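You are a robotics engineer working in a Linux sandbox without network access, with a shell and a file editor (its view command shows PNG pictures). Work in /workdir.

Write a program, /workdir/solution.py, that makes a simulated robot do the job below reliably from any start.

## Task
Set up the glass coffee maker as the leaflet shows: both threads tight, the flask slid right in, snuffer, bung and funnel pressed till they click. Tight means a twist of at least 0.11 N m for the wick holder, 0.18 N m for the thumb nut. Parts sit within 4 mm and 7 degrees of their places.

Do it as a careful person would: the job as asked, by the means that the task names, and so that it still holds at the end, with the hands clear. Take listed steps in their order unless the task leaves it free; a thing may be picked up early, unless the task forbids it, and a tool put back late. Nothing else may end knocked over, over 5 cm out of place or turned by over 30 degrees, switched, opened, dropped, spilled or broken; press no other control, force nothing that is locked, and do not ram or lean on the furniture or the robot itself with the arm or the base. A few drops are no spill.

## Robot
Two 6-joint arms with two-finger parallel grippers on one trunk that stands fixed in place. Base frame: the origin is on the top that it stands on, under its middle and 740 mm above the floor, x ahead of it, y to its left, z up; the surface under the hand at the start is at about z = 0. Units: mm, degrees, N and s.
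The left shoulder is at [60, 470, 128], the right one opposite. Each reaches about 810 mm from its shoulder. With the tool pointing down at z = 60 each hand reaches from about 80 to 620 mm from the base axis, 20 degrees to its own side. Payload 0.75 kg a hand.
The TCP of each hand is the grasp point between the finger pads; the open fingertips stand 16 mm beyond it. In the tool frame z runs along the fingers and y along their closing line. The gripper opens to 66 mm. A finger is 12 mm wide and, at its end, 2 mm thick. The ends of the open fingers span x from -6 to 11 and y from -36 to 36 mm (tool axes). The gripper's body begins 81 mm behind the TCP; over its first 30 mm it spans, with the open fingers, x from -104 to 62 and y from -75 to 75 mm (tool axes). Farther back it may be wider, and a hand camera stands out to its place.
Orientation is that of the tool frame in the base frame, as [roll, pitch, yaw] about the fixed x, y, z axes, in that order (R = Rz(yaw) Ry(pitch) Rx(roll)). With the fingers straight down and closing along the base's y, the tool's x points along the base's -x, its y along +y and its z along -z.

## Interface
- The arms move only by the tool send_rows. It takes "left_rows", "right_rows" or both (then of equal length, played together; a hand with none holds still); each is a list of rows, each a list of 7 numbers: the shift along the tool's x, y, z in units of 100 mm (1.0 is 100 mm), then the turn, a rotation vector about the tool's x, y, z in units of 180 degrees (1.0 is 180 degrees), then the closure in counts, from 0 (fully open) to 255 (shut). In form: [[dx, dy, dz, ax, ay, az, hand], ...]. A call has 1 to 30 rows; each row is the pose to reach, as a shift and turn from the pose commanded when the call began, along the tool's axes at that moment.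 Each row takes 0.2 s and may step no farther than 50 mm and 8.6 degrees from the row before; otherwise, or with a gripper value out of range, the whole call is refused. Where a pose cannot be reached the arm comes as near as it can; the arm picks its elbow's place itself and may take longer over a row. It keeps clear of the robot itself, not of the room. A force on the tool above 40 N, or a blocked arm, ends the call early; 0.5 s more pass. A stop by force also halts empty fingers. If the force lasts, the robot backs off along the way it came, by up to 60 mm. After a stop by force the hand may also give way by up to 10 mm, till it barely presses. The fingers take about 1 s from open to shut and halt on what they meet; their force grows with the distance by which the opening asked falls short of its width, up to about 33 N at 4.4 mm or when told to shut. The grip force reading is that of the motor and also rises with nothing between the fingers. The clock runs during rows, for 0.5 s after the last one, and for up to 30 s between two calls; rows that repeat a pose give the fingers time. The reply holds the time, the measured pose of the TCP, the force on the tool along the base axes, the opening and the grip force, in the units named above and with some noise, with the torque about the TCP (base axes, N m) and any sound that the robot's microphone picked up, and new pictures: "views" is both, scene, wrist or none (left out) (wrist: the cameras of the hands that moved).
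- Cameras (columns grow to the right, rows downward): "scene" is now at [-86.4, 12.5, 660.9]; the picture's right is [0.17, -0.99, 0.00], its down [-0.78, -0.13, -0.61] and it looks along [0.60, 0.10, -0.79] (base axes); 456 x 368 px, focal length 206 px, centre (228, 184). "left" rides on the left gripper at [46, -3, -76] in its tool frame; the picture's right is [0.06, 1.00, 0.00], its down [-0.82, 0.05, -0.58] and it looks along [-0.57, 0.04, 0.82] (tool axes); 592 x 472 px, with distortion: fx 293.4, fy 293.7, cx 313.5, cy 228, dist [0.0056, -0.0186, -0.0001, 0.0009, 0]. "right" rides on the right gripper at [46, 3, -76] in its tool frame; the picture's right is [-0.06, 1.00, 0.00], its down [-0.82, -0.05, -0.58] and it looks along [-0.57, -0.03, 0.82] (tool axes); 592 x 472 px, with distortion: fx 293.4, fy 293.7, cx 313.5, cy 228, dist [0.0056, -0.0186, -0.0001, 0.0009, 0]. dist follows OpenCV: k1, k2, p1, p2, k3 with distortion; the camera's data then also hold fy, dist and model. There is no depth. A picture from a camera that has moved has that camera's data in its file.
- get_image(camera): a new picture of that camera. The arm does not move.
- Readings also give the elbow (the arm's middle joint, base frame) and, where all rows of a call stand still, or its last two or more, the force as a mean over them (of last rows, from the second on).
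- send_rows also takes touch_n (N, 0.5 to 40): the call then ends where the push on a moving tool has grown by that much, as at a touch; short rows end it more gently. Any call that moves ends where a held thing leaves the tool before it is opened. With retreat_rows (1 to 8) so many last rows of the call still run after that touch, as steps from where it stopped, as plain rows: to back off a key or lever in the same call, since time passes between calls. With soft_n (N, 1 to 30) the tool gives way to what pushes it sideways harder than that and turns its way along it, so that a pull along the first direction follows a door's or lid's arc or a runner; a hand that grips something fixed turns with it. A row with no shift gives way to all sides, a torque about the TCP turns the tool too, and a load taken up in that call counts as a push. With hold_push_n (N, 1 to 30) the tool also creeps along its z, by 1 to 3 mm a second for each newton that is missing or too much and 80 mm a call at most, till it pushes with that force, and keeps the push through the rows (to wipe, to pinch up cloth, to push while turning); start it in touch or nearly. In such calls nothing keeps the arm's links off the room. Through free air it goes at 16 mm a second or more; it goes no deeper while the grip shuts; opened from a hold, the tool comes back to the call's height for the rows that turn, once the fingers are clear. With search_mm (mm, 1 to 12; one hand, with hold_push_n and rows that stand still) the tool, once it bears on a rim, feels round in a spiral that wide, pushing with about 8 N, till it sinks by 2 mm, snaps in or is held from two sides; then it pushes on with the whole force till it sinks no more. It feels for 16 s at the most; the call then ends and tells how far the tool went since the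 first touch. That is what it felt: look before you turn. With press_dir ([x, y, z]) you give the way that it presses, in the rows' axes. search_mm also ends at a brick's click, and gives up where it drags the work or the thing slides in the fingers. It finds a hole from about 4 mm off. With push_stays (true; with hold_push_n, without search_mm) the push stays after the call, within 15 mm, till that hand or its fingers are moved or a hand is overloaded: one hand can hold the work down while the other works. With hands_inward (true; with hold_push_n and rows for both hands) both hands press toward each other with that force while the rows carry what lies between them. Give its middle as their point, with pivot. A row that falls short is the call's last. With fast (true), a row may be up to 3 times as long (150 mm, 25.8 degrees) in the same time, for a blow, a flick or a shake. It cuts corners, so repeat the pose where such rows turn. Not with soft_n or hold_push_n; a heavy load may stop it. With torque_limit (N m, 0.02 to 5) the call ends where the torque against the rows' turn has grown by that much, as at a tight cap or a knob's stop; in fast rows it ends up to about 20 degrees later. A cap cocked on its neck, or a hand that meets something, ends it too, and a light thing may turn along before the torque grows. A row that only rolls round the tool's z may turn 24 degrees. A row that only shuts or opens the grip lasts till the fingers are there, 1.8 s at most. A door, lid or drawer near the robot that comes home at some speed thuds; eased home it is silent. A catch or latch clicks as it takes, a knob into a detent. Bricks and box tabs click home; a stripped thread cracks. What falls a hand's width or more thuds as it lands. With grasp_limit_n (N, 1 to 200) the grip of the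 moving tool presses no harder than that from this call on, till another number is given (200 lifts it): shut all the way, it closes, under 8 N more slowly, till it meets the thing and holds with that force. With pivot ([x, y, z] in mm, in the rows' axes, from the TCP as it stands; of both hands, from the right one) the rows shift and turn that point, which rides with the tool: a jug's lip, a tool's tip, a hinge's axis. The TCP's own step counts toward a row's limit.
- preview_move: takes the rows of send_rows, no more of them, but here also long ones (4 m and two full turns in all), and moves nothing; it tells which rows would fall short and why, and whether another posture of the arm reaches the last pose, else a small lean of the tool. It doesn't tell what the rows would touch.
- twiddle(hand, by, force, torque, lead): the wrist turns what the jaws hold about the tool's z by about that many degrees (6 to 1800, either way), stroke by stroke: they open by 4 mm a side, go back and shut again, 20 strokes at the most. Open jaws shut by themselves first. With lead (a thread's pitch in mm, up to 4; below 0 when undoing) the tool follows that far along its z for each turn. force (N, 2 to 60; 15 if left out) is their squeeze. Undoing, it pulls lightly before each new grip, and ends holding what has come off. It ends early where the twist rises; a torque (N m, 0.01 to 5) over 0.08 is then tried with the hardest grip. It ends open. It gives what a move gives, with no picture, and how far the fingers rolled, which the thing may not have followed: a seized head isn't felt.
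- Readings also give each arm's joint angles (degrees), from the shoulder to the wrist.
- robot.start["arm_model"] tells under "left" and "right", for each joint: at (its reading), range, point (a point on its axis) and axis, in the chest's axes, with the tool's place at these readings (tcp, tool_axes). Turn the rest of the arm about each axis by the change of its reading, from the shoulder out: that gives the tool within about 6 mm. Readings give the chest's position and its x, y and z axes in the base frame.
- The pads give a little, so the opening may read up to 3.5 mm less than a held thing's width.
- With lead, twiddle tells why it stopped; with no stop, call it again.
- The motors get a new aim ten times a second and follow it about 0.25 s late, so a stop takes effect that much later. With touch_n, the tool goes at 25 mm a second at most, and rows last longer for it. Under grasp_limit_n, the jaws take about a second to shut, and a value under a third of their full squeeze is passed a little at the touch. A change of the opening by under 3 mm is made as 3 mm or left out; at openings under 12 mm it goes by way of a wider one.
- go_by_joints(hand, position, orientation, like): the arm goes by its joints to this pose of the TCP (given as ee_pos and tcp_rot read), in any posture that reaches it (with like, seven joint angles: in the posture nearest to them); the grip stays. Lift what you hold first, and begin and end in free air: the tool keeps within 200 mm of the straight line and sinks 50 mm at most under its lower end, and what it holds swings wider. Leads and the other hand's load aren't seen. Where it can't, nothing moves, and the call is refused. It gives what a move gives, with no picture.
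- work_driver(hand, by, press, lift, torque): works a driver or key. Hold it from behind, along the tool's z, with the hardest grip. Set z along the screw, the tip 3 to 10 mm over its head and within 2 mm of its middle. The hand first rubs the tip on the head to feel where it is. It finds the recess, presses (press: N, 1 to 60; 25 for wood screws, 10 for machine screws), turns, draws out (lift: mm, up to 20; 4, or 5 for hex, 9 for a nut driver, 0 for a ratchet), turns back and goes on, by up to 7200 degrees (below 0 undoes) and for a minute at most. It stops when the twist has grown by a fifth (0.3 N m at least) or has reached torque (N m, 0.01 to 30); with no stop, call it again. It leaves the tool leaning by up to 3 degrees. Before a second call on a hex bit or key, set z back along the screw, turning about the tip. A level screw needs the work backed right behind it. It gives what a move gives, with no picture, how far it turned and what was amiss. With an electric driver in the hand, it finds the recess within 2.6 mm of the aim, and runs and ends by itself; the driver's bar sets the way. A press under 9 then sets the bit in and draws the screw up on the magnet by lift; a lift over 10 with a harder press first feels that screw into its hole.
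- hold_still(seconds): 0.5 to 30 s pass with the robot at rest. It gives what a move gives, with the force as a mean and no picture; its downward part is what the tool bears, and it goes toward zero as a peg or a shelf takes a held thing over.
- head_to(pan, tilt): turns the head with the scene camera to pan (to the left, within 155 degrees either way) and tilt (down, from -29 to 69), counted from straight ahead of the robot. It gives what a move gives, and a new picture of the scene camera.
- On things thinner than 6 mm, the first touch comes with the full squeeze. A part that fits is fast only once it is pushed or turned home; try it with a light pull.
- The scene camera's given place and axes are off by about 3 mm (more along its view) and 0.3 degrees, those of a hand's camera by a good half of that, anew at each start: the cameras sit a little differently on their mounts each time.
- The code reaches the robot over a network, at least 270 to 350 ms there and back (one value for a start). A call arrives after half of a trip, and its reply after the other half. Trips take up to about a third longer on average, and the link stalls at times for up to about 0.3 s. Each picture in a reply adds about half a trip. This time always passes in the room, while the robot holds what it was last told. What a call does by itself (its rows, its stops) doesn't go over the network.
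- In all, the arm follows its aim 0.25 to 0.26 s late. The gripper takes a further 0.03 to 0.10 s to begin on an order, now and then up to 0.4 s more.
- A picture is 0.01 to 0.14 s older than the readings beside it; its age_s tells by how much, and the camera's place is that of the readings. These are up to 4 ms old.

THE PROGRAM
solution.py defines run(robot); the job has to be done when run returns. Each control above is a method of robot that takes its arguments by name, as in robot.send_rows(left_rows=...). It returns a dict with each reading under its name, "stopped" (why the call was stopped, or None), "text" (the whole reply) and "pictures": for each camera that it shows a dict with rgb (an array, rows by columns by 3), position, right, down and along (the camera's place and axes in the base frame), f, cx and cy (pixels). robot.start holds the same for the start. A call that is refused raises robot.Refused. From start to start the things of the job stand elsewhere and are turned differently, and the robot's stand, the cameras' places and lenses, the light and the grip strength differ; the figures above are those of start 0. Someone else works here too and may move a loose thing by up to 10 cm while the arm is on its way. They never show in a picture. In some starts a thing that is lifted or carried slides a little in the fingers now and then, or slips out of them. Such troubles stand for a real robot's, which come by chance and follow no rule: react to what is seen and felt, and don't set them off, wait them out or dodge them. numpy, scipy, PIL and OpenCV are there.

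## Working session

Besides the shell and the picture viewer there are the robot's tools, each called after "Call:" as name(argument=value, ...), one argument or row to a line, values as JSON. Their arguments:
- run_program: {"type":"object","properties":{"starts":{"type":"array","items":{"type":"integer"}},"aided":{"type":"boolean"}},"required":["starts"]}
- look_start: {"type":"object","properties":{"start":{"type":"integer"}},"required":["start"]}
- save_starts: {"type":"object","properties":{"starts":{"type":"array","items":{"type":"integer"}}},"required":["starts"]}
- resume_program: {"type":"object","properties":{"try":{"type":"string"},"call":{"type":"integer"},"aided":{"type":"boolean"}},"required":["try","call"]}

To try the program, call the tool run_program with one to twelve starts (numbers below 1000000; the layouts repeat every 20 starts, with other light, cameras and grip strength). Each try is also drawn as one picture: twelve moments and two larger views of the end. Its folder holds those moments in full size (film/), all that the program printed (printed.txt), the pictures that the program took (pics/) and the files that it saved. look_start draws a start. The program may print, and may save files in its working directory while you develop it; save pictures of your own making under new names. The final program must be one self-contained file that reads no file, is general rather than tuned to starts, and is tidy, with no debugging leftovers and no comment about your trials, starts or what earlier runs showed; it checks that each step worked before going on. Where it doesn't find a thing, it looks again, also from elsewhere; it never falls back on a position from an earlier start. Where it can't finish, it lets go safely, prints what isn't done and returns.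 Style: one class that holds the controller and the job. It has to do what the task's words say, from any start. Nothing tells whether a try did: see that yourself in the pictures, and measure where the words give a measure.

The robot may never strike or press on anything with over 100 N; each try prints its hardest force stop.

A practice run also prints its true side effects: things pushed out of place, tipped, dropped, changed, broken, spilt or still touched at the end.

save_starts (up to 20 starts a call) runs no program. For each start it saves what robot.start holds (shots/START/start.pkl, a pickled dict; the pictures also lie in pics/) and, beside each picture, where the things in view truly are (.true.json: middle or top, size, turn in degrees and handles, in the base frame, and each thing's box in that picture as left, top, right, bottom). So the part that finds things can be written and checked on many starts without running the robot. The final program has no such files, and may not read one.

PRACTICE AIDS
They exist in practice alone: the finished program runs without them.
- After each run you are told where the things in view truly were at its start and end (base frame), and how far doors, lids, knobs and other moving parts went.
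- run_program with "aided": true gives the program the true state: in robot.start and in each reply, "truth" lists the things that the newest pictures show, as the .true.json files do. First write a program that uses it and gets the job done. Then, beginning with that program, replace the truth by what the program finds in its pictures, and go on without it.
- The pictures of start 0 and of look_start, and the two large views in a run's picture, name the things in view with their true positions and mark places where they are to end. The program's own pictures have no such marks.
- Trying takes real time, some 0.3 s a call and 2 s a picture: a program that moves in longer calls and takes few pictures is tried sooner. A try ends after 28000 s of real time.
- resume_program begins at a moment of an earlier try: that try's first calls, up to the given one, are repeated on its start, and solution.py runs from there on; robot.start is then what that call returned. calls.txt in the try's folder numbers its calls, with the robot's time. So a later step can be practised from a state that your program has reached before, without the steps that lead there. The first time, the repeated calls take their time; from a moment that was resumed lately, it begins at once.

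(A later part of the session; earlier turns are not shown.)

```bash
cd /workdir; cat src/e_world.py; cat src/f_motion.py
```

```text
# ---------------------------------------------------------- what is where

LENS = {"left": "left camera", "right": "right camera", "scene": "scene camera"}
FOOT = {hand: hand + " shoulder" for hand in HANDS}
SLOTS = ([(hand, kind) for hand in HANDS for kind in ("offset", "flex", "drift")]
         + [*LENS.values(), *FOOT.values(), *SHAPES])
SLOT = {name: slice(6 * index, 6 * index + 6) for index, name in enumerate(SLOTS)}
PROBE = 1e-3
PROBES = np.vstack([np.zeros(6 * len(SLOTS)), PROBE * np.eye(6 * len(SLOTS))])
JOINT_DOUBTS = {"offset": (1.2, 1.2, 1.2, 3, 3, 3), "flex": (0, 0.03, 0.03, 0.15, 0.25, 0),
                "drift": (0.07, 0.07, 0.07, 0.15, 0.15, 0.2)}
USUAL_FLEX = np.array([0, -0.03, -0.035, -0.19, -0.3, 0])
LEAFLET_HEIGHT = 275
SIGHT_STEPS = np.r_[1.5, 2.5, np.arange(4, 30, 2), np.arange(30, 300, 4)]


class CoffeeMakerJob:
    """Keeps track of arms and parts in one Kalman filter, moves the arms and does the job."""

    def __init__(self, robot):
        self.robot = robot
        self.random = np.random.default_rng(0)
        self.shoulder = {hand: np.array(robot.start["arm_model"][hand]["point"][1]) + robot.start["chest position"]
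                         for hand in HANDS}
        self.read_tool, self.joints, self.gap, self.order = {}, {}, {}, {}
        self.slack = {hand: np.zeros(6) for hand in HANDS}
        self.opening = {hand: WIDEST for hand in HANDS}
        self.parent, self.base, self.wood = {}, {}, {}
        self.table = self.leaflet = None
        self.bias = np.zeros(6 * len(SLOTS))
        self.doubt = np.zeros((len(self.bias),) * 2)
        self.read(robot.start)
        for hand in HANDS:
            self.resync(hand)
            self.put(FOOT[hand], None, shift(self.shoulder[hand]), (2, 2, 2, 0.15, 0.15, 0))
            self.put(LENS[hand], hand, inv(self.read_tool[hand]) @ lens_pose(robot.start["pictures"][hand]),
                     (1.8, 1.8, 2.5, 0.18, 0.18, 0.18))
            self.bias[SLOT[hand, "flex"]] = USUAL_FLEX
            for kind, doubts in JOINT_DOUBTS.items():
                self.doubt[SLOT[hand, kind], SLOT[hand, kind]] = np.diag(np.square(doubts))
        self.aim_head(robot.start["pictures"]["scene"])

    # ------------------------------------------------------------- filter

    def put(self, name, parent, pose, doubts):
        """Place a thing anew, with these standard deviations along and about its own axes."""
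        self.parent[name], self.base[name] = parent, pose
        self.doubt[SLOT[name]] = self.doubt[:, SLOT[name]] = 0
        self.loosen(name, doubts)

    def loosen(self, name, doubts, frame=np.eye(4)):
        """Allow that a thing has moved, along and about the axes of a frame that is given in its own."""
        moves = six_of(frame @ nudge(PROBE * np.diag(doubts)) @ inv(frame)) / PROBE
        self.doubt[SLOT[name], SLOT[name]] += moves.T @ moves

    def forget_drift(self, hand, turned):
        """What is known of an arm's small local errors fades as it moves."""
        slot, kept = SLOT[hand, "drift"], np.exp(-np.abs(turned * JOINT_EFFORT).sum() / 50)
        self.bias[slot] *= kept
        self.doubt[slot] *= kept
        self.doubt[:, slot] *= kept
        self.doubt[slot, slot] += (1 - kept ** 2) * np.diag(np.square(JOINT_DOUBTS["drift"]))

    def true_links(self, hand, joints, errors=PROBES[0]):
        offset, flex, drift = ((self.bias + errors)[..., SLOT[hand, kind]] for kind in JOINT_DOUBTS)
        frames = links(np.zeros(3), joints + offset + drift + flex * own_weight(joints))
        return self.pose(FOOT[hand], errors)[..., None, :, :] @ frames

    def tool_at(self, hand, joints):
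        return self.true_links(hand, joints)[..., 6, :, :]

    def solve(self, hand, pose):
        """The joint readings at which the tool truly has a pose."""
        offset, flex, drift = (self.bias[SLOT[hand, kind]] for kind in JOINT_DOUBTS)
        joints = inverse(np.zeros(3), inv(self.base[FOOT[hand]]) @ pose) - offset - drift
        return joints - flex * own_weight(joints)

    def pose(self, name, errors=PROBES[0]):
        if name is None:
            return np.eye(4)
        if name in HANDS:
            return self.true_links(name, self.joints[name], errors)[..., 6, :, :]
        own = self.base[name] if errors.ndim == 1 else self.base[name] @ nudge(errors[:, SLOT[name]])
        return self.pose(self.parent[name], errors) @ own

    def within(self, frame, name):
        return inv(self.pose(frame)) @ self.pose(name)

    def relation(self, frame, name, errors=0):
        """A thing's pose in a frame, and how that varies with all that is in doubt."""
        poses = inv(self.pose(frame, PROBES + errors)) @ self.pose(name, PROBES + errors)
        return poses[0], six_of(inv(poses[0]) @ poses[1:]).T / PROBE

    def attach(self, name, parent):
        """From now on a thing moves with another."""
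        self.base[name], slope = self.relation(parent, name)
        self.parent[name] = parent
        self.doubt[SLOT[name]] = slope @ self.doubt
        self.doubt[:, SLOT[name]] = self.doubt @ slope.T

    def learn(self, frame, name, pose, weight, pull=np.zeros(6), scatter=np.zeros((6, 6))):
        """Take in that a thing has about this pose in a frame; weight and pull are those of the measurement's cost."""
        errors = 0 * self.bias
        for _ in range(3):
            expected, slope = self.relation(frame, name, errors)
            gain = self.doubt @ slope.T @ inv(np.eye(6) + weight @ (slope @ self.doubt @ slope.T + scatter))
            errors = gain @ (pull + weight @ (six_of(inv(expected) @ pose) + slope @ errors))
        self.doubt -= gain @ weight @ slope @ self.doubt
        self.doubt = (self.doubt + self.doubt.T) / 2
        self.bias += errors
        for thing in self.base:
            self.base[thing] = self.base[thing] @ nudge(errors[SLOT[thing]])
            self.bias[SLOT[thing]] = 0

    def held(self, hand):
        return next((name for name in SHAPES if self.parent.get(name) == hand), None)

    def family(self, name):
        """A part and all that sits on it."""
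        return [name] + [member for child in SHAPES if child in self.parent and self.parent[child] == name
                         for member in self.family(child)]

    def solids_of(self, name):
        """The shape of a part with all that sits on it, in its own frame."""
        return SHAPES[name] + [body for child in SHAPES if child in self.parent and self.parent[child] == name
                               for body in placed(self.solids_of(child), self.base[child])]

    # ------------------------------------------------------------- seeing

    def aim_head(self, picture):
        self.put(LENS["scene"], None, lens_pose(picture), (3, 3, 5, 0.3, 0.3, 0.3))

    def view(self, camera, picture=None):
        """A picture, with the robot marked in it and the colour of the table's wood."""
        view = view_of(LENS[camera], picture or self.robot.get_image(camera=camera)["pictures"][camera])
        into = inv(self.pose(view.camera))
        pieces, balls = [], [FIXED_BALLS]
        for hand in HANDS:
            pieces += list(carry(into @ self.pose(hand), finger_slices(self.gap[hand])))
            centres, radii = self.limbs(hand, self.joints[hand][None])
            balls += [np.c_[centres[0], radii]] * (hand != camera)
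        balls = np.vstack(balls)
        cover_with(view, pieces, np.c_[carry(into, balls[:, :3]), balls[:, 3]], 2 if camera == "scene" else 4)
        points = plan_points().reshape(-1, 3)
        points = points[beyond(self.table, points) < 0 if self.table else norm(points - [150, 0, 0]) < 300]
        cells, shown = cells_of(view, carry(into, points))
        hues = view.hues[cells][shown]
        woody = hues[(hues[:, 1] > 0.08) & (hues[:, 1] < 0.35) & (hues[:, 2] > 0.22)]
        if len(woody) > max(300, len(hues) / 3) or not self.wood:
            self.wood[camera] = np.median(woody, 0)
        view.wood = self.wood.get(camera, self.wood.get("scene"))
        return view

    def model(self, view, solids, pose, others=(), count=400):
        """The edges and the painted spots of a shape that a camera sees when the shape has this pose before it."""
        eye = inv(pose)[:3, 3]
        step = 2.5 * np.min(norm(eye - skin(solids, 30)[0]), initial=norm(eye)) / view.focal[0]
        points, normals = contour(solids, eye, max(step, 0.8))
        spots, outward, paints = skin(solids, max(1.5 * step, 3))
        facing = (outward * unit(eye - spots)).sum(1) > 0.3
        opaque = [[body for body in shape if body.paint != "glass"] for shape in (solids, *others)]

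        def in_sight(points, most):
            pixels = project(view, carry(pose, points))
            chosen = np.flatnonzero((np.abs(pixels - view.centre) < np.add(view.centre, 40)).all(1))
            chosen = self.random.permutation(chosen)[:2 * most]
            ways = eye - points[chosen]
            rays = points[chosen, None] + unit(ways)[:, None] * np.minimum(SIGHT_STEPS, norm(ways)[:, None])[..., None]
            free = np.ones(len(chosen), bool)
            for shape in opaque:
                free[free] = distance_to(shape, rays[free]).min(1) > -0.5
            return chosen[free][:most]

        edges, painted = in_sight(points, count), np.flatnonzero(facing)[in_sight(spots[facing], count // 4)]
        return SimpleNamespace(points=points[edges], normals=normals[edges], spots=spots[painted],
                               paints=paints[painted])

    def survey_table(self, view):
        """Find the table's edges and the leaflet, which is the one big thing on it."""
        points = plan_points()
        cells, shown = cells_of(view, carry(inv(self.pose(view.camera)), points))
        wood = np.uint8(shown & (likeness(view, "table")[cells] > 0.5))
        _, labels, sizes, _ = cv2.connectedComponentsWithStats(cv2.morphologyEx(wood, cv2.MORPH_OPEN, np.ones((5, 5))))
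        top = np.isin(labels, np.flatnonzero(sizes[1:, 4] > sizes[1:, 4].max() / 6) + 1)
        self.table = half_planes(cv2.boxPoints(cv2.minAreaRect(np.float32(points[top][:, :2]))))
        strange = shown & (wood == 0) & (beyond(self.table, points) < 0)
        disc = cv2.getStructuringElement(cv2.MORPH_ELLIPSE, (29, 29))
        core = strange & (cv2.filter2D(np.float32(top), -1, disc / disc.sum()) < 0.02)
        big = strange & (cv2.dilate(np.uint8(core), np.ones((33, 33))) > 0)
        big = cv2.morphologyEx(np.uint8(big), cv2.MORPH_OPEN, np.ones((5, 5))) > 0
        self.leaflet = half_planes(points[big][:, :2]) if big.any() else None

    def candidates(self, view, name, rests=(np.eye(4),)):
        """The likeliest places of a part on the table, each with its evidence."""
        solids, into = self.solids_of(name), inv(self.pose(view.camera))
        spots, _, paints = skin(solids, GIRTH[name] / 6)
        chosen = self.random.permutation(np.flatnonzero(paints != "wood"))[:48]
        spots, paints = spots[chosen], paints[chosen]
        main = max(set(paints), key=list(paints).count)
        anchor = min(spots[paints == main], key=lambda spot: norm(spots[paints == main] - spot).sum())
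        pitch = np.clip(GIRTH[name] / 4, 3, 6)
        grid = np.mgrid[-160:720:pitch, -600:600:pitch, :1].reshape(3, -1).T
        grid = grid[beyond(self.table, grid) < 0]
        grid = grid[beyond(self.leaflet, grid) > 0] if self.leaflet else grid
        smooth = cv2.GaussianBlur(likeness(view, main), (0, 0), 1)
        poses, scores = [], []
        for rest in rests:
            turns = spin(Z, np.arange(0, 360, 12 if name in ANGULAR or lean_of(rest) % 180 > 1 else 360)) @ rest
            cells, shown = cells_of(view, carry(into, grid + moved(rest, anchor) * UP))
            likely = grid[np.argsort(-smooth[cells] * shown)[:min(1200, (smooth[cells] * shown > 0.25).sum())]]
            for turn in turns:
                poses.append(shift(likely - moved(turn, anchor) * [1, 1, 0]) @ turn)
                scores.append(colour_match(view, carry(into @ poses[-1], spots), paints))
        poses, scores, found = np.vstack(poses), np.concatenate(scores), []
        while len(found) < 5 and scores.max(initial=-1) > -0.1:
            pose = poses[scores.argmax()]
            alike = np.abs(poses[:, :3, :3] - pose[:3, :3]).max((1, 2)) < 0.6
            scores[alike & (norm(moved(poses, anchor) - moved(pose, anchor)) < 0.7 * GIRTH[name] + 5)] = -1
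            found.append(self.judge(view, name, pose, pitch + GIRTH[name] / 20))
        return found

    def judge(self, view, name, pose, doubt):
        """The evidence for a part that lies on the table near a pose, and its best pose there."""
        camera, solids = self.pose(view.camera), self.solids_of(name)
        frame = inv(pose) @ shift(pose[:3, 3])
        yaw = 8 if name in ANGULAR or lean_of(pose) % 180 > 1 else 0
        moves = six_of(frame @ nudge(PROBE * np.diag([doubt, doubt, 0, 0, 0, yaw])) @ inv(frame)) / PROBE
        prior, spread = inv(camera) @ pose, moves.T @ moves
        model = self.model(view, solids, prior, count=160)
        if len(model.points) < 8:
            return -np.inf, pose
        best = snap(view, model, search(view, model, prior, spread, self.random), prior, spread).pose
        return evidence(view, model, best[None])[0], camera @ best

    # ------------------------------------------------------------- moving

    def call(self, control, **arguments):
        before = {hand: self.joints[hand] for hand in HANDS}
        self.read(getattr(self.robot, control)(**arguments))
        for hand in HANDS:
            self.forget_drift(hand, self.joints[hand] - before[hand])
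        return self.reply

    def read(self, reply):
        self.reply = reply
        for hand in HANDS:
            pose = shift(reply[hand + "_ee_pos"])
            pose[:3, :3] = Rotation.from_euler("xyz", reply[hand + "_tcp_rot"], degrees=True).as_matrix()
            self.read_tool[hand] = pose
            self.joints[hand] = inverse(self.shoulder[hand], pose)
            self.gap[hand] = reply[hand + "_finger_gap"]

    def resync(self, hand):
        """Take the arm to be at rest and unloaded, so that its reading tells its order."""
        self.order[hand] = self.joints[hand] + self.slack[hand] - SAG * own_weight(self.joints[hand])

    def send(self, hand, orders, **options):
        """Play joint orders as rows; true if they ran to their end."""
        ends = np.vstack([self.order[hand], orders])
        tools = links(self.shoulder[hand], ends)[:, 6]
        steps = six_of(inv(tools[:-1]) @ tools[1:])
        counts = np.maximum(norm(steps[:, :3]) / 42, norm(steps[:, 3:]) / 7.5).astype(int) + 1
        orders = np.vstack([np.linspace(a, b, count + 1)[1:] for a, b, count in zip(ends, ends[1:], counts)])
        for first in range(0, len(orders), 30):
            batch = np.vstack([self.order[hand], orders[first:first + 30]])
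            poses = links(self.shoulder[hand], batch)[:, 6]
            steps = six_of(inv(poses[0]) @ poses[1:]) / np.repeat([100, 180], 3)
            rows = [[*map(float, step), self.closure[hand]] for step in steps]
            reply = self.call("send_rows", **{hand + "_rows": rows}, **options)
            self.order[hand] = batch[-1]
            if reply["stopped"] or "out of reach" in reply["text"]:
                self.slack[hand] = np.zeros(6)
                self.resync(hand)
                return False
        return True

    def orders_for(self, hand, path):
        """The orders that make the joints' readings follow a path despite friction and sag."""
        at, orders = self.joints[hand], []
        for joints in path:
            moving = np.abs(joints - at) > 0.04
            self.slack[hand] = np.where(moving, FRICTION * np.sign(joints - at), self.slack[hand])
            at = np.where(moving, joints, at)
            orders.append(at + self.slack[hand])
        return np.array(orders) - SAG * own_weight(path)

    def drive(self, hand, path, **options):
        """Follow a path of joint readings through free air."""
        orders = self.orders_for(hand, path)
        arrived = self.send(hand, np.vstack([orders, orders[-1]]), **options)
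        self.resync(hand)
        return arrived

    def glide(self, hand, goal, step=8.0, **options):
        """Go straight to a pose."""
        return self.drive(hand, self.solve(hand, line(self.pose(hand), goal, step, 3)), **options)

    def settle(self, hand, goal, onward, tip=np.zeros(3), within=0.6):
        """Bring a point of the tool onto its line, each joint arriving the way it will go on, so friction is taken up."""
        target = self.solve(hand, goal)
        sense = np.where(self.solve(hand, shift(10 * onward) @ goal) >= target, 1, -1)
        for _ in range(5):
            miss = (carry(goal, tip) - carry(self.pose(hand), tip))[0]
            slack_wrong = self.slack[hand] * sense <= 0
            if norm(np.cross(miss, onward)) < within and abs(miss @ onward) < 2 * within and not slack_wrong.any():
                break
            back = sense * (0.15 + FRICTION / 2) * (slack_wrong | ((target - self.joints[hand]) * sense < 0.04))
            self.drive(hand, target - np.outer([1, 1, 0.6, 0.25, 0], back))
            within *= 1.15

    def bearing(self, hand, joints, force, tip=np.zeros(3)):
        """What to add to the joints' orders so that a point of the tool exerts a force."""
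        frames = self.true_links(hand, joints)
        return COMPLIANCE * joint_torques(frames, carry(frames[..., 6, :, :], tip)[..., 0, :], force)

    def paced(self, hand, way):
        """Spread rows over a way through joint space, slow at both ends."""
        dense = np.vstack([way[:1]] + [np.linspace(a, b, 41)[1:] for a, b in zip(way, way[1:])])
        tools = links(self.shoulder[hand], dense)[:, 6]
        steps = six_of(inv(tools[:-1]) @ tools[1:])
        effort = np.max([norm(steps[:, :3]) / 30, norm(steps[:, 3:]) / 6, np.abs(np.diff(dense, axis=0)).max(1) / 7], 0)
        gone = np.r_[0, np.cumsum(effort + 1e-9)]
        count = int(gone[-1]) + 4
        pace = np.minimum(np.minimum(np.arange(1, count + 1) / 2, np.arange(count, 0, -1) / 4), 1)
        marks = np.cumsum(pace) / pace.sum() * gone[-1]
        return np.stack([np.interp(marks, gone, angles) for angles in dense.T], -1)

    def travel(self, hand, goal, **options):
        """Go to a pose round whatever is in the way."""
        way = self.route(hand, self.solve(hand, goal))
        return way is not None and self.drive(hand, self.paced(hand, way), **options)

    def route(self, hand, goal, margin=18.0):
        """Corners of a short, clear way through joint space, or None: trees grow from both ends till they meet."""
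        ends = np.array([self.joints[hand], goal])
        places, rooms = self.tool_at(hand, ends)[:, :3, 3], self.clearance(hand, ends)

        def clear(starts, stops):
            """The margin may dwindle toward an end that lies close to something."""
            verdicts = np.ones(len(starts), bool)
            for spacing in (14, 2):
                legs = [np.linspace(a, b, int(np.abs((b - a) * JOINT_EFFORT).max() / spacing) + 3)
                        for a, b in zip(starts[verdicts], stops[verdicts])]
                if legs:
                    path = np.vstack(legs)
                    away = cdist(places, self.tool_at(hand, path)[:, :3, 3])
                    fine = self.clearance(hand, path) >= np.minimum(margin, (rooms[:, None] - 1 + 0.15 * away).min(0))
                    verdicts[verdicts] = np.logical_and.reduceat(fine, np.cumsum([0] + [len(leg) for leg in legs[:-1]]))
            return verdicts

        trees, tried = ([ends[:1]], [ends[1:]]), set()
        for attempt in range(14):
            tips = [np.array([way[-1] for way in tree]) for tree in trees]
            lengths = [np.array([norm(np.diff(way, axis=0) * JOINT_EFFORT).sum() for way in tree]) for tree in trees]
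            cost = cdist(tips[0] * JOINT_EFFORT, tips[1] * JOINT_EFFORT) + 0.5 * (lengths[0][:, None] + lengths[1])
            cost *= self.random.uniform(1, 1 + attempt / 8, cost.shape)
            pairs = [pair for pair in zip(*np.unravel_index(cost.argsort(None), cost.shape)) if pair not in tried][:24]
            tried.update(pairs)
            if pairs:
                first, second = np.array(pairs).T
                joined = np.flatnonzero(clear(tips[0][first], tips[1][second]))
                if len(joined):
                    way = np.vstack([trees[0][first[joined[0]]], trees[1][second[joined[0]]][::-1]])
                    kept = [0]
                    while kept[-1] < len(way) - 1:
                        later = np.arange(kept[-1] + 1, len(way))
                        kept.append(later[clear(way[[kept[-1]] * len(later)], way[later])].max(initial=later[0]))
                    return way[kept]
            for tree, own, others in zip(trees, tips, tips[::-1]):
                roots = self.random.integers(len(tree), size=16)
                moves = (self.random.normal(size=(16, 3)) * 70 + 80 * UP) * self.random.uniform(0.2, 1.3, (16, 1))
                shoots = self.solve(hand, shift(moves) @ self.tool_at(hand, own[roots]))
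                shoots += (self.random.choice(others, 16) - shoots) * self.random.uniform(0, 1, (16, 6)) ** 4
                shoots = np.clip(shoots, JOINT_LOW, JOINT_HIGH)
                tree += [np.vstack([tree[root], shoot])
                         for root, shoot, fine in zip(roots, shoots, clear(own[roots], shoots)) if fine]
        return None

    def body(self, hand, joints, gap=None, load=None):
        """Centres and radii of balls that cover the arm, the hand and what it holds."""
        frames = self.true_links(hand, joints)
        balls = hand_balls(self.gap[hand] if gap is None else gap)
        if load is not None:
            balls = np.vstack([balls, np.c_[load, np.zeros(len(load))]])
        arm = np.stack([frames[:, link] @ [*centre, 1] for link, centre, _ in ARM_BALLS], 1)[..., :3]
        radii = np.r_[[radius for _, _, radius in ARM_BALLS], balls[:, 3]]
        return np.concatenate([arm, carry(frames[:, 6], balls[:, :3])], 1), radii

    def clearance(self, hand, joints, gap=None, ignore=(), partner=True):
        """For each posture, the least room between the arm and anything else."""
        held = self.held(hand)
        load = carry(self.within(hand, held), SKINS[held]) if held and held not in ignore else None
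        centres, radii = self.body(hand, joints, gap, load)
        arm = len(ARM_BALLS)
        room = centres[..., 2] - radii
        things = [(SHAPES[name], self.pose(name), 0) for name in self.parent
                  if name in SHAPES and name != held and name not in ignore]
        things += [(TRUNK, np.eye(4), 0)]
        things += [(ARM_BASE, shift(self.shoulder[side] * [1, 1, 0]), arm * (side == hand)) for side in HANDS]
        for solids, pose, first in things:
            reach = max(np.abs(body.outline).max() + norm(body.frame[:2, 3]) for body in solids) + 110
            near = norm(centres[..., :2] - pose[:2, 3]) < reach
            near[:, :first] = False
            if near.any():
                gaps = distance_to(solids, carry(inv(pose), centres[near])) - radii[np.nonzero(near)[1]]
                room[near] = np.minimum(room[near], gaps)
        for normal, offset in self.walls:
            room = np.minimum(room, offset - centres[..., :2] @ normal - radii)
        own = norm(centres[:, arm:, None] - centres[:, None, :arm - 6:2]) - radii[:arm - 6:2]
        room[:, arm:] = np.minimum(room[:, arm:], own.min(-1) - radii[arm:])
        if partner:
            others, sizes = self.body(OTHER[hand], self.joints[OTHER[hand]][None])
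            apart = (cdist(centres.reshape(-1, 3), others[0]) - sizes).min(-1)
            room = np.minimum(room, apart.reshape(room.shape) - radii - 10)
        return room.min(1)
```

```bash
cd /workdir; cat dev/tsurvey.py; echo ------; cat dev/truth.py; echo ------; cat dev/show.py; echo -----; cat dev/phys0.py; cat mkp.sh
```

```text
import sys,pickle,time,json,glob; sys.path.insert(0,'dev')
src=''.join(open(f'src/{f}.py').read() for f in ('a_geometry','b_shapes','c_vision','e_world','f_motion'))
exec(src); exec(open('dev/truth.py').read())
from show import mosaic
class Fake:
    def __init__(s,k): s.start=pickle.load(open(f'shots/{k}/start.pkl','rb'))
def draw(j,v,im,k,names=None,col=(0,255,0),off=(0,0)):
    for n in names or [n for n in SHAPES if n in j.parent]:
        T=j.within(v.camera,n); m=j.model(v,SHAPES[n],T,count=900)
        for u in project(v,carry(T,m.points)): cv2.circle(im,tuple(((u+.5-off)*k).astype(int)),1,col,-1)
------
TN={'coffee maker stand':STAND,'spirit burner':BURNER,'wick holder':WICK,'snuffer cap':SNUFFER,'flask bracket':BRACKET,'thumb nut':NUT,'coffee flask':FLASK,'rubber bung':BUNG,'glass funnel':FUNNEL,'filter rod':ROD,'funnel lid':LID,'funnel holder':RACK,'leaflet':'leaflet'}
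def truth_pose(t):
    n=TN[t['name']]; T=shift(*t['centre'][:2],t['foot_top_z'][0])@spin(Z,t['yaw'])
    return T@shift({STAND:15,BRACKET:-45.4}.get(n,0),0,0)
def layout(s):
    import glob,json
    out={}
    for k in (s%20,s%20+20,s%20+40,s):
        for f in glob.glob(f'/workdir/shots/{k}/pics/*.true.json'):
            for t in json.load(open(f)): out[TN[t['name']]]=truth_pose(t)
    return out
np.set_printoptions(precision=2,suppress=True,linewidth=200)
------
import sys,pickle,cv2,numpy as np
def mosaic(ims,n,out='pics/a.png'):
    H=max(i.shape[0] for i in ims); W=max(i.shape[1] for i in ims)
    ims=[cv2.copyMakeBorder(np.ascontiguousarray(i),0,H-i.shape[0],0,W-i.shape[1],0) for i in ims]
    ims+=[np.zeros_like(ims[0])]*(-len(ims)%n)
    cv2.imwrite(out,np.vstack([np.hstack(ims[k:k+n]) for k in range(0,len(ims),n)]))
if __name__=='__main__':
    L=pickle.load(open(sys.argv[1]+'/log.pkl','rb')); ims=[]
    for i,r in enumerate(L):
        if r.get('tag') and r['pictures']:
            for c,p in r['pictures'].items():
                im=np.ascontiguousarray(p['rgb'][::-1,::-1,::-1]); cv2.putText(im,f"{i} {r['tag']}",(150,460),0,0.7,(0,255,255),2); ims.append(im[150:,100:460])
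    print(len(ims)); mosaic(ims,6)
-----


import pickle, time, os
np.set_printoptions(precision=2,suppress=True,linewidth=200)
TN={'coffee maker stand':STAND,'spirit burner':BURNER,'wick holder':WICK,'snuffer cap':SNUFFER,'flask bracket':BRACKET,'thumb nut':NUT,'coffee flask':FLASK,'rubber bung':BUNG,'glass funnel':FUNNEL,'filter rod':ROD,'funnel lid':LID,'funnel holder':RACK,'leaflet':LEAFLET}
CAL={'left':([.6,-.43,.7,-1.67,-.76,3.62],[0,-.01,-.04,-.16,-.11,0],[-.2,1.07,.6],[.09,.09,.02]),'right':([1.26,.6,-.97,-3.88,2.31,-.18],[0,-.05,-.03,-.22,-.47,0],[3.24,1.26,-3.72],[-.24,.11,.04])}
class Job:
    def __init__(self,robot):
        self.robot=robot; self.shoulder={'left':np.array([60.,470,128]),'right':np.array([60.,-470,128])}
        self.read_tool={};self.joints={};self.gap={};self.order={};self.slack={h:np.zeros(6) for h in HANDS};self.closure={h:0 for h in HANDS}
        self.random=np.random.default_rng(0); self.walls=[(np.array([0,-1.]),660)]; self.parent={}; self.base={}; self.truth={}; self.log=[]
        self.read(robot.start); self.take()
        for h in HANDS: self.resync(h)
    def take(self):
        for t in self.reply.get('truth',[]):
            n=TN[t['name']]; self.truth[n]=t
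            if self.parent.get(n) is None:
                self.parent[n]=None; T=shift(*t['centre'][:2],t['foot_top_z'][0])@spin(Z,t['yaw'])
                self.base[n]=T@shift(15,0,0) if n==STAND else T
    def forget_drift(self,h,d):
        if h=='left':
            self.take(); r=dict(self.reply); r['order']=dict(self.order); r['slack']=dict(self.slack); r['parent']=dict(self.parent); self.log.append(r)
    def true_links(self,h,q):
        o,f,s,b=map(np.array,CAL[h]); return shift(self.shoulder[h]+s)@nudge([0,0,0,*b])@links(np.zeros(3),q+o+f*own_weight(q))
    def tool_at(self,h,q): return self.true_links(h,q)[...,6,:,:]
    def solve(self,h,T):
        o,f,s,b=map(np.array,CAL[h]); q=inverse(np.zeros(3),inv(shift(self.shoulder[h]+s)@nudge([0,0,0,*b]))@T)-o; return q-f*own_weight(q)
    def pose(self,n):
        if n in HANDS: return self.tool_at(n,self.joints[n])
        return self.base[n] if self.parent[n] is None else self.pose(self.parent[n])@self.base[n]
    def within(self,a,b): return inv(self.pose(a))@self.pose(b)
    def held(self,h): return next((n for n,p in self.parent.items() if p==h),None)
    def attach(self,n,p):
        T=self.pose(n); self.parent[n]=p; self.base[n]=T if p is None else inv(self.pose(p))@T
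    def say(self,h,tag,*names):
        r=self.reply; T=self.pose(h); odd=[l for l in r['text'].split('\n') if not l.startswith(('left_','right_','clock','chest','head','truth','left joints','right joints','taken','right hand'[:0]+'~'))]
        print(f"{tag} t{r['clock']}",(T@PAD)[:3,3].round(1),'F',r.get(h+'_mean force',r[h+'_force']),'M',r[h+'_torque'],'g',r[h+'_finger_gap'],r[h+'_finger_force'],*[f"{n}{self.truth[n]['centre']} y{self.truth[n]['yaw']} t{self.truth[n]['tilt']}" for n in names],*odd)
    n0=0
    def pic(self,c):
        r=self.robot.get_image(camera=c); self.reply={**self.reply,**r}; self.forget_drift('left',0)
    def grip(self,h,c,**o):
        self.closure[h]=c; self.send(h,self.order[h][None],**o)
    def best(self,h,point,tilt,way,gap=66,ignore=(),headings=np.arange(-180,180,10.)):
        T=hand_pose(np.array(point,float),headings,tilt); out=[]
        for t in T:
            q=self.solve(h,np.array([shift(0,0,u)@t@shift(0,0,-b) for u,b in way])); out.append(min(joint_room(q).min(),30)+min(self.clearance(h,q,gap,ignore).min(),20)*3-0.03*np.abs(q[:,[3,5]]).max())
        k=np.argmax(out); print('  best',headings[k],round(out[k],1),self.solve(h,T[k]).round(0)); return T[k]
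    def pick(self,h,n,z,tilt,gap=66,up=70,at=(0,0),**kw):
        for k in range(3):
            p=(self.pose(n)@[*at,z,1])[:3]
            if k and norm(p-p0)<3: break
            p0=p; T=self.best(h,p,tilt,[(0,0),(0,25),(0,50),(up,0)],gap,[n],**({'headings':kw['rel']+heading_of(self.pose(n))} if 'rel' in kw else kw))
            self.closure[h]=int(255*(1-gap/66)); assert self.travel(h,T@shift(0,0,-50),views='wrist')
        self.glide(h,T@shift(0,0,-5)); self.settle(h,T,T[:3,2]); self.say(h,'at '+n,n)
        self.grip(h,255,views='wrist'); self.say(h,'shut',n); self.attach(n,h); self.base[n][1,3]=0 if at==(0,0) else self.base[n][1,3]
        self.glide(h,shift(0,0,up)@T,views='both'); self.say(h,'lifted',n); print('   expected',self.pose(n)[:3,3])
        return T
    def servo(self,h,n,goal,xy,k=2):
        for i in range(k):
            self.settle(h,goal,-UP); self.pic(h); self.say(h,'servo',n)
            e=np.r_[np.array(xy)-self.truth[n]['centre'][:2],0]
            goal=shift((self.pose(h)[:3,3]-goal[:3,3])*[1,1,0]+e)@goal
            if norm(e)<0.6: break
        self.settle(h,goal,-UP); return goal
    def lower(self,h,goal,step=2,**o):
        self.send(h,self.orders_for(h,self.solve(h,np.concatenate([line(self.pose(h),goal,step,2),[goal,goal]]))),**o)
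    def push(self,h,F,tip=np.array([0,0,8.]),n=5,**o):
        q=self.joints[h]; end=q+self.slack[h]-SAG*own_weight(q)+self.bearing(h,q,np.array(F,float),tip)
        self.send(h,np.vstack([np.linspace(self.order[h],end,n+1)[1:],end,end,end]),**o)
    def roll(self,h,a,step=8,**o):
        n=int(abs(a)/step)+1; self.send(h,self.order[h]+np.outer(np.r_[np.arange(1,n+1)/n,1],[0,0,0,0,0,a]),**o)
    def swing(self,h,c,h0,h1,tilt,F=0,step=6,**o):
        path=self.solve(h,hand_pose(np.array(c,float),np.r_[np.linspace(h0,h1,int(abs(h1-h0)/step)+2),h1],tilt))
        self.send(h,self.orders_for(h,path)+self.bearing(h,path,-F*UP,np.array([0,0,8.])),**o)
    def odd(self): return [l for l in self.reply['text'].split('\n') if not l.startswith(('left_','right_','clock','chest','head','truth','left joints','right joints','taken','right hand'[:0]+'~'))]
    def leave(self,h,n,gap,back=50,*names):
        self.push(h,[0,0,0],n=2); self.grip(h,int(255*(1-gap/66)),views='wrist'); self.attach(n,None); self.take()
        self.glide(h,self.pose(h)@shift(0,0,-back),views='both'); self.say(h,'left',n,*names)
    def dev(self,h): print('    dev',self.order[h]+SAG*own_weight(self.joints[h])-self.joints[h],'q',self.joints[h])
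    def save(self):
        pickle.dump(self.log,open('log.pkl','wb')); pickle.dump({k:getattr(self,k) for k in('order','slack','closure','parent','base','truth')}|{'n0':len(self.log)+self.n0},open('state.pkl','wb'))
    def load(self,run): self.__dict__.update(pickle.load(open(f'/workdir/runs/{run}/state.pkl','rb'))); self.take()
cat src/a_geometry.py src/b_shapes.py dev/phys0.py src/d_motion.py dev/$1.py > solution.py; python3 -c "import solution"
```

```bash
cd /workdir; for e in 8 11 14 16; do echo "#### e$e"; cat dev/e$e.py; done; ls shots/0 shots/0/pics; head -c 1200 shots/0/pics/*scene*.true.json
```

```text
#### e8

def run(robot):
    j=Job(robot); h='right'; j.load('023_start1'); j.resync(h); j.closure[h]=255
    try:
        j.grip(h,int(255*(1-42/66)),views='both'); j.resync(h); j.attach(NUT,None); j.take()
        S=j.pose(STAND); p=(S@[46,0,11.7,1])[:3]; j.closure['left']=255; j.gap['left']=0
        T=j.best('left',p+[0,0,14],35,[(0,0),(20,0),(50,0)],0,[STAND]); 
        T=shift(p-(T@[0,0,16,1])[:3])@T
        assert j.travel('left',shift(0,0,40)@T,views='both'); j.glide('left',shift(0,0,8)@T); j.settle('left',shift(0,0,5)@T,-UP,np.array([0,0,16.]))
        j.lower('left',shift(0,0,-3)@T); j.push('left',[0,0,-15],np.array([0,0,16.]),views='both'); j.say('left','press',STAND); j.dev('left')
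        for k in range(2):
            c=np.r_[np.array(j.truth[NUT]['centre'][:2])+[-2.7,.9],j.truth[NUT]['centre'][2]+3.5]
            j.roll(h,-100-j.joints[h][5],step=7); j.resync(h); G=hand_pose(c,j.joints[h][0]+100,0)
            j.settle(h,G,-UP,within=.7); j.grip(h,255,views='wrist'); j.say(h,'shut',NUT,STAND); j.push(h,[0,0,-3],n=2)
            for i in range(14 if k==0 else 5):
                j.roll(h,8,step=3,views='wrist'); r=j.reply
                print('  %.0f d5 %.2f'%(j.joints[h][5],j.order[h][5]-j.joints[h][5]),r['right_torque'][2],r['right_force'],'z%.1f'%(j.pose(h)@PAD)[2,3],r['right_finger_gap'],[j.truth[n]['yaw'] for n in(NUT,BRACKET,STAND)],*j.odd())
            j.push(h,[0,0,0],n=2); j.grip(h,int(255*(1-42/66))); j.resync(h)
        j.glide(h,shift(0,0,60)@j.pose(h),views='both'); j.push('left',[0,0,0]); j.glide('left',shift(0,0,40)@T,views='both'); j.say(h,'end',NUT,STAND,BRACKET)
    finally: j.save()
#### e11

def run(robot):
    j=Job(robot); h='left'; j.load('027_start1')
    try:
        S=j.pose(FLASK); c=S[:3,3]*[1,1,0]
        T=j.pick(h,BUNG,20,0,60,up=70)
        T=j.best(h,c+[0,0,202+6],0,[(0,0),(20,0),(45,0)],44,[BUNG,FLASK])
        assert j.travel(h,shift(0,0,40)@T,views='both'); j.glide(h,shift(0,0,22)@T); G=j.servo(h,BUNG,shift(0,0,19)@T,c[:2]); j.pic('right')
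        for d in (6,10,14,18,21):
            j.lower(h,shift(0,0,-d)@G,views='wrist'); j.say(h,'down',BUNG,FLASK)
        for F in (5,10,15,20,25,30):
            j.push(h,[0,0,-F],views='wrist'); j.say(h,'push%d'%F,BUNG,FLASK); print(j.truth[BUNG]['foot_top_z'])
            if 'heard' in j.reply['text']: break
        j.leave(h,BUNG,60,50,FLASK,STAND); print(j.truth[BUNG]); j.pic('right')
        p=(j.pose(FUNNEL)@[0,0,119.5,1])[:3]
        for hh in HANDS:
            for t in (-80,-70,-60,60,70,80,90):
                print(hh,t,end=''); j.best(hh,p,t,[(0,0),(0,25),(0,60),(60,0),(125,0)],38,[FUNNEL])
    finally: j.save()
#### e14

def run(robot):
    j=Job(robot); h='left'; j.load('030_start1'); t0=time.time()
    try:
        c=j.pose(BUNG)[:3,3]*[1,1,0]
        j.closure['right']=0
        for hd in (140,50):
            print(j.travel('right',hand_pose(c+[0,0,245]-70*spin(Z,hd)[:3,0],hd,60),views='wrist'))
    finally: j.save()
#### e16

def run(robot):
    j=Job(robot); h='left'; j.load('032_start1'); t0=time.time()
    try:
        c=j.pose(FUNNEL)[:3,3]*[1,1,0]
        T=j.pick(h,ROD,110,45,gap=36,up=60,headings=np.array([-60,-40,-20,0.]))
        hd=heading_of(T)+180
        j.glide(h,shift(0,0,320)@T,step=15); G=hand_pose(c+[0,0,440],-70,45); j.glide(h,G,step=12,views='wrist')
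        print(j.travel('right',hand_pose(c+[0,0,290]-110*spin(Z,130)[:3,0],130,60),views='wrist'))
        G=j.servo(h,ROD,hand_pose(c+[0,0,345],-70,45),c[:2]); j.pic('right')
        G=shift(3,0,0)@G; j.settle(h,G,-UP)
        for d in (8,14,20,26,32):
            j.lower(h,shift(0,0,-d)@G,step=2,views='wrist'); j.say(h,'down%d'%d,ROD,FUNNEL); print(j.truth[ROD]['foot_top_z'])
        j.pic('right')
        j.grip(h,int(255*(1-22/66)),views='wrist'); j.attach(ROD,None); j.take(); j.say(h,'open',ROD); j.pic('right'); print(j.truth[ROD])
        j.glide(h,shift(0,0,40)@j.pose(h),views='wrist')
        T=j.pick(h,LID,28,40,gap=46,up=60,headings=np.array([-80,-60,-40,-20,0.]))
        j.glide(h,shift(0,0,330)@T,step=15); G=hand_pose(c+[0,0,319+28+15],-70,40); j.glide(h,G,step=12,views='wrist')
        G=j.servo(h,LID,hand_pose(c+[0,0,319+28+4],-70,40),c[:2]); j.pic('right')
        G=shift(3,0,0)@G; j.settle(h,G,-UP)
        for d in (4,8,12):
            j.lower(h,shift(0,0,-d)@G,step=2,views='wrist'); j.say(h,'down%d'%d,LID,FUNNEL); print(j.truth[LID]['foot_top_z'])
        j.pic('right')
        j.grip(h,int(255*(1-32/66)),views='wrist'); j.attach(LID,None); j.take(); j.say(h,'open',LID); j.pic('right'); print(j.truth[LID])
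        j.glide(h,shift(0,0,40)@j.pose(h),views='both')
    finally: j.save()
shots/0:
pics
start.pkl

shots/0/pics:
000_left.json
000_left.png
000_left.true.json
000_right.json
000_right.png
000_right.true.json
000_scene.json
000_scene.png
000_scene.true.json
{"time_s": 0.0, "things": [{"name": "coffee maker stand", "centre": [453.0, 55.0, 104.0], "size": [154.0, 124.0, 207.0], "yaw": 81.0, "tilt": 0, "foot_top_z": [0.0, 207.0], "box": [221, 142, 262, 189]}, {"name": "spirit burner", "centre": [502.0, -86.0, 18.0], "size": [52.0, 52.0, 36.0], "yaw": 71.0, "tilt": 0, "foot_top_z": [0.0, 36.0], "box": [268, 165, 282, 178]}, {"name": "flask bracket", "centre": [481.0, -243.0, 10.0], "size": [116.0, 56.0, 20.0], "yaw": 75.0, "tilt": 0, "foot_top_z": [0.0, 20.0], "box": [297, 172, 330, 189]}, {"name": "coffee flask", "centre": [527.0, 266.0, 63.0], "size": [80.0, 80.0, 126.0], "yaw": 58.0, "tilt": 0, "foot_top_z": [0.0, 126.0], "box": [188, 135, 203, 162]}, {"name": "filter rod", "centre": [384.0, 361.0, 75.0], "size": [34.0, 34.0, 117.0], "yaw": 69.0, "tilt": 0, "foot_top_z": [16.0, 133.0], "box": [152, 157, 159, 175]}, {"name": "funnel lid", "centre": [590.0, 402.0, 17.0], "size": [74.0, 74.0, 34.0], "yaw": 74.0, "tilt": 0, "foot_top_z": [0.0, 34.0], "handles": [[590.0, 402.0, 30.0]], "box": [162, 139, 173, 150]}, {"name": "wick holder", "centre": [579.0, -5.0, 14.0], "size": [31.0, 31.0, 27.0], "yaw": 120.0, "tilt": 0, "foot_top_z": [0.0,
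```

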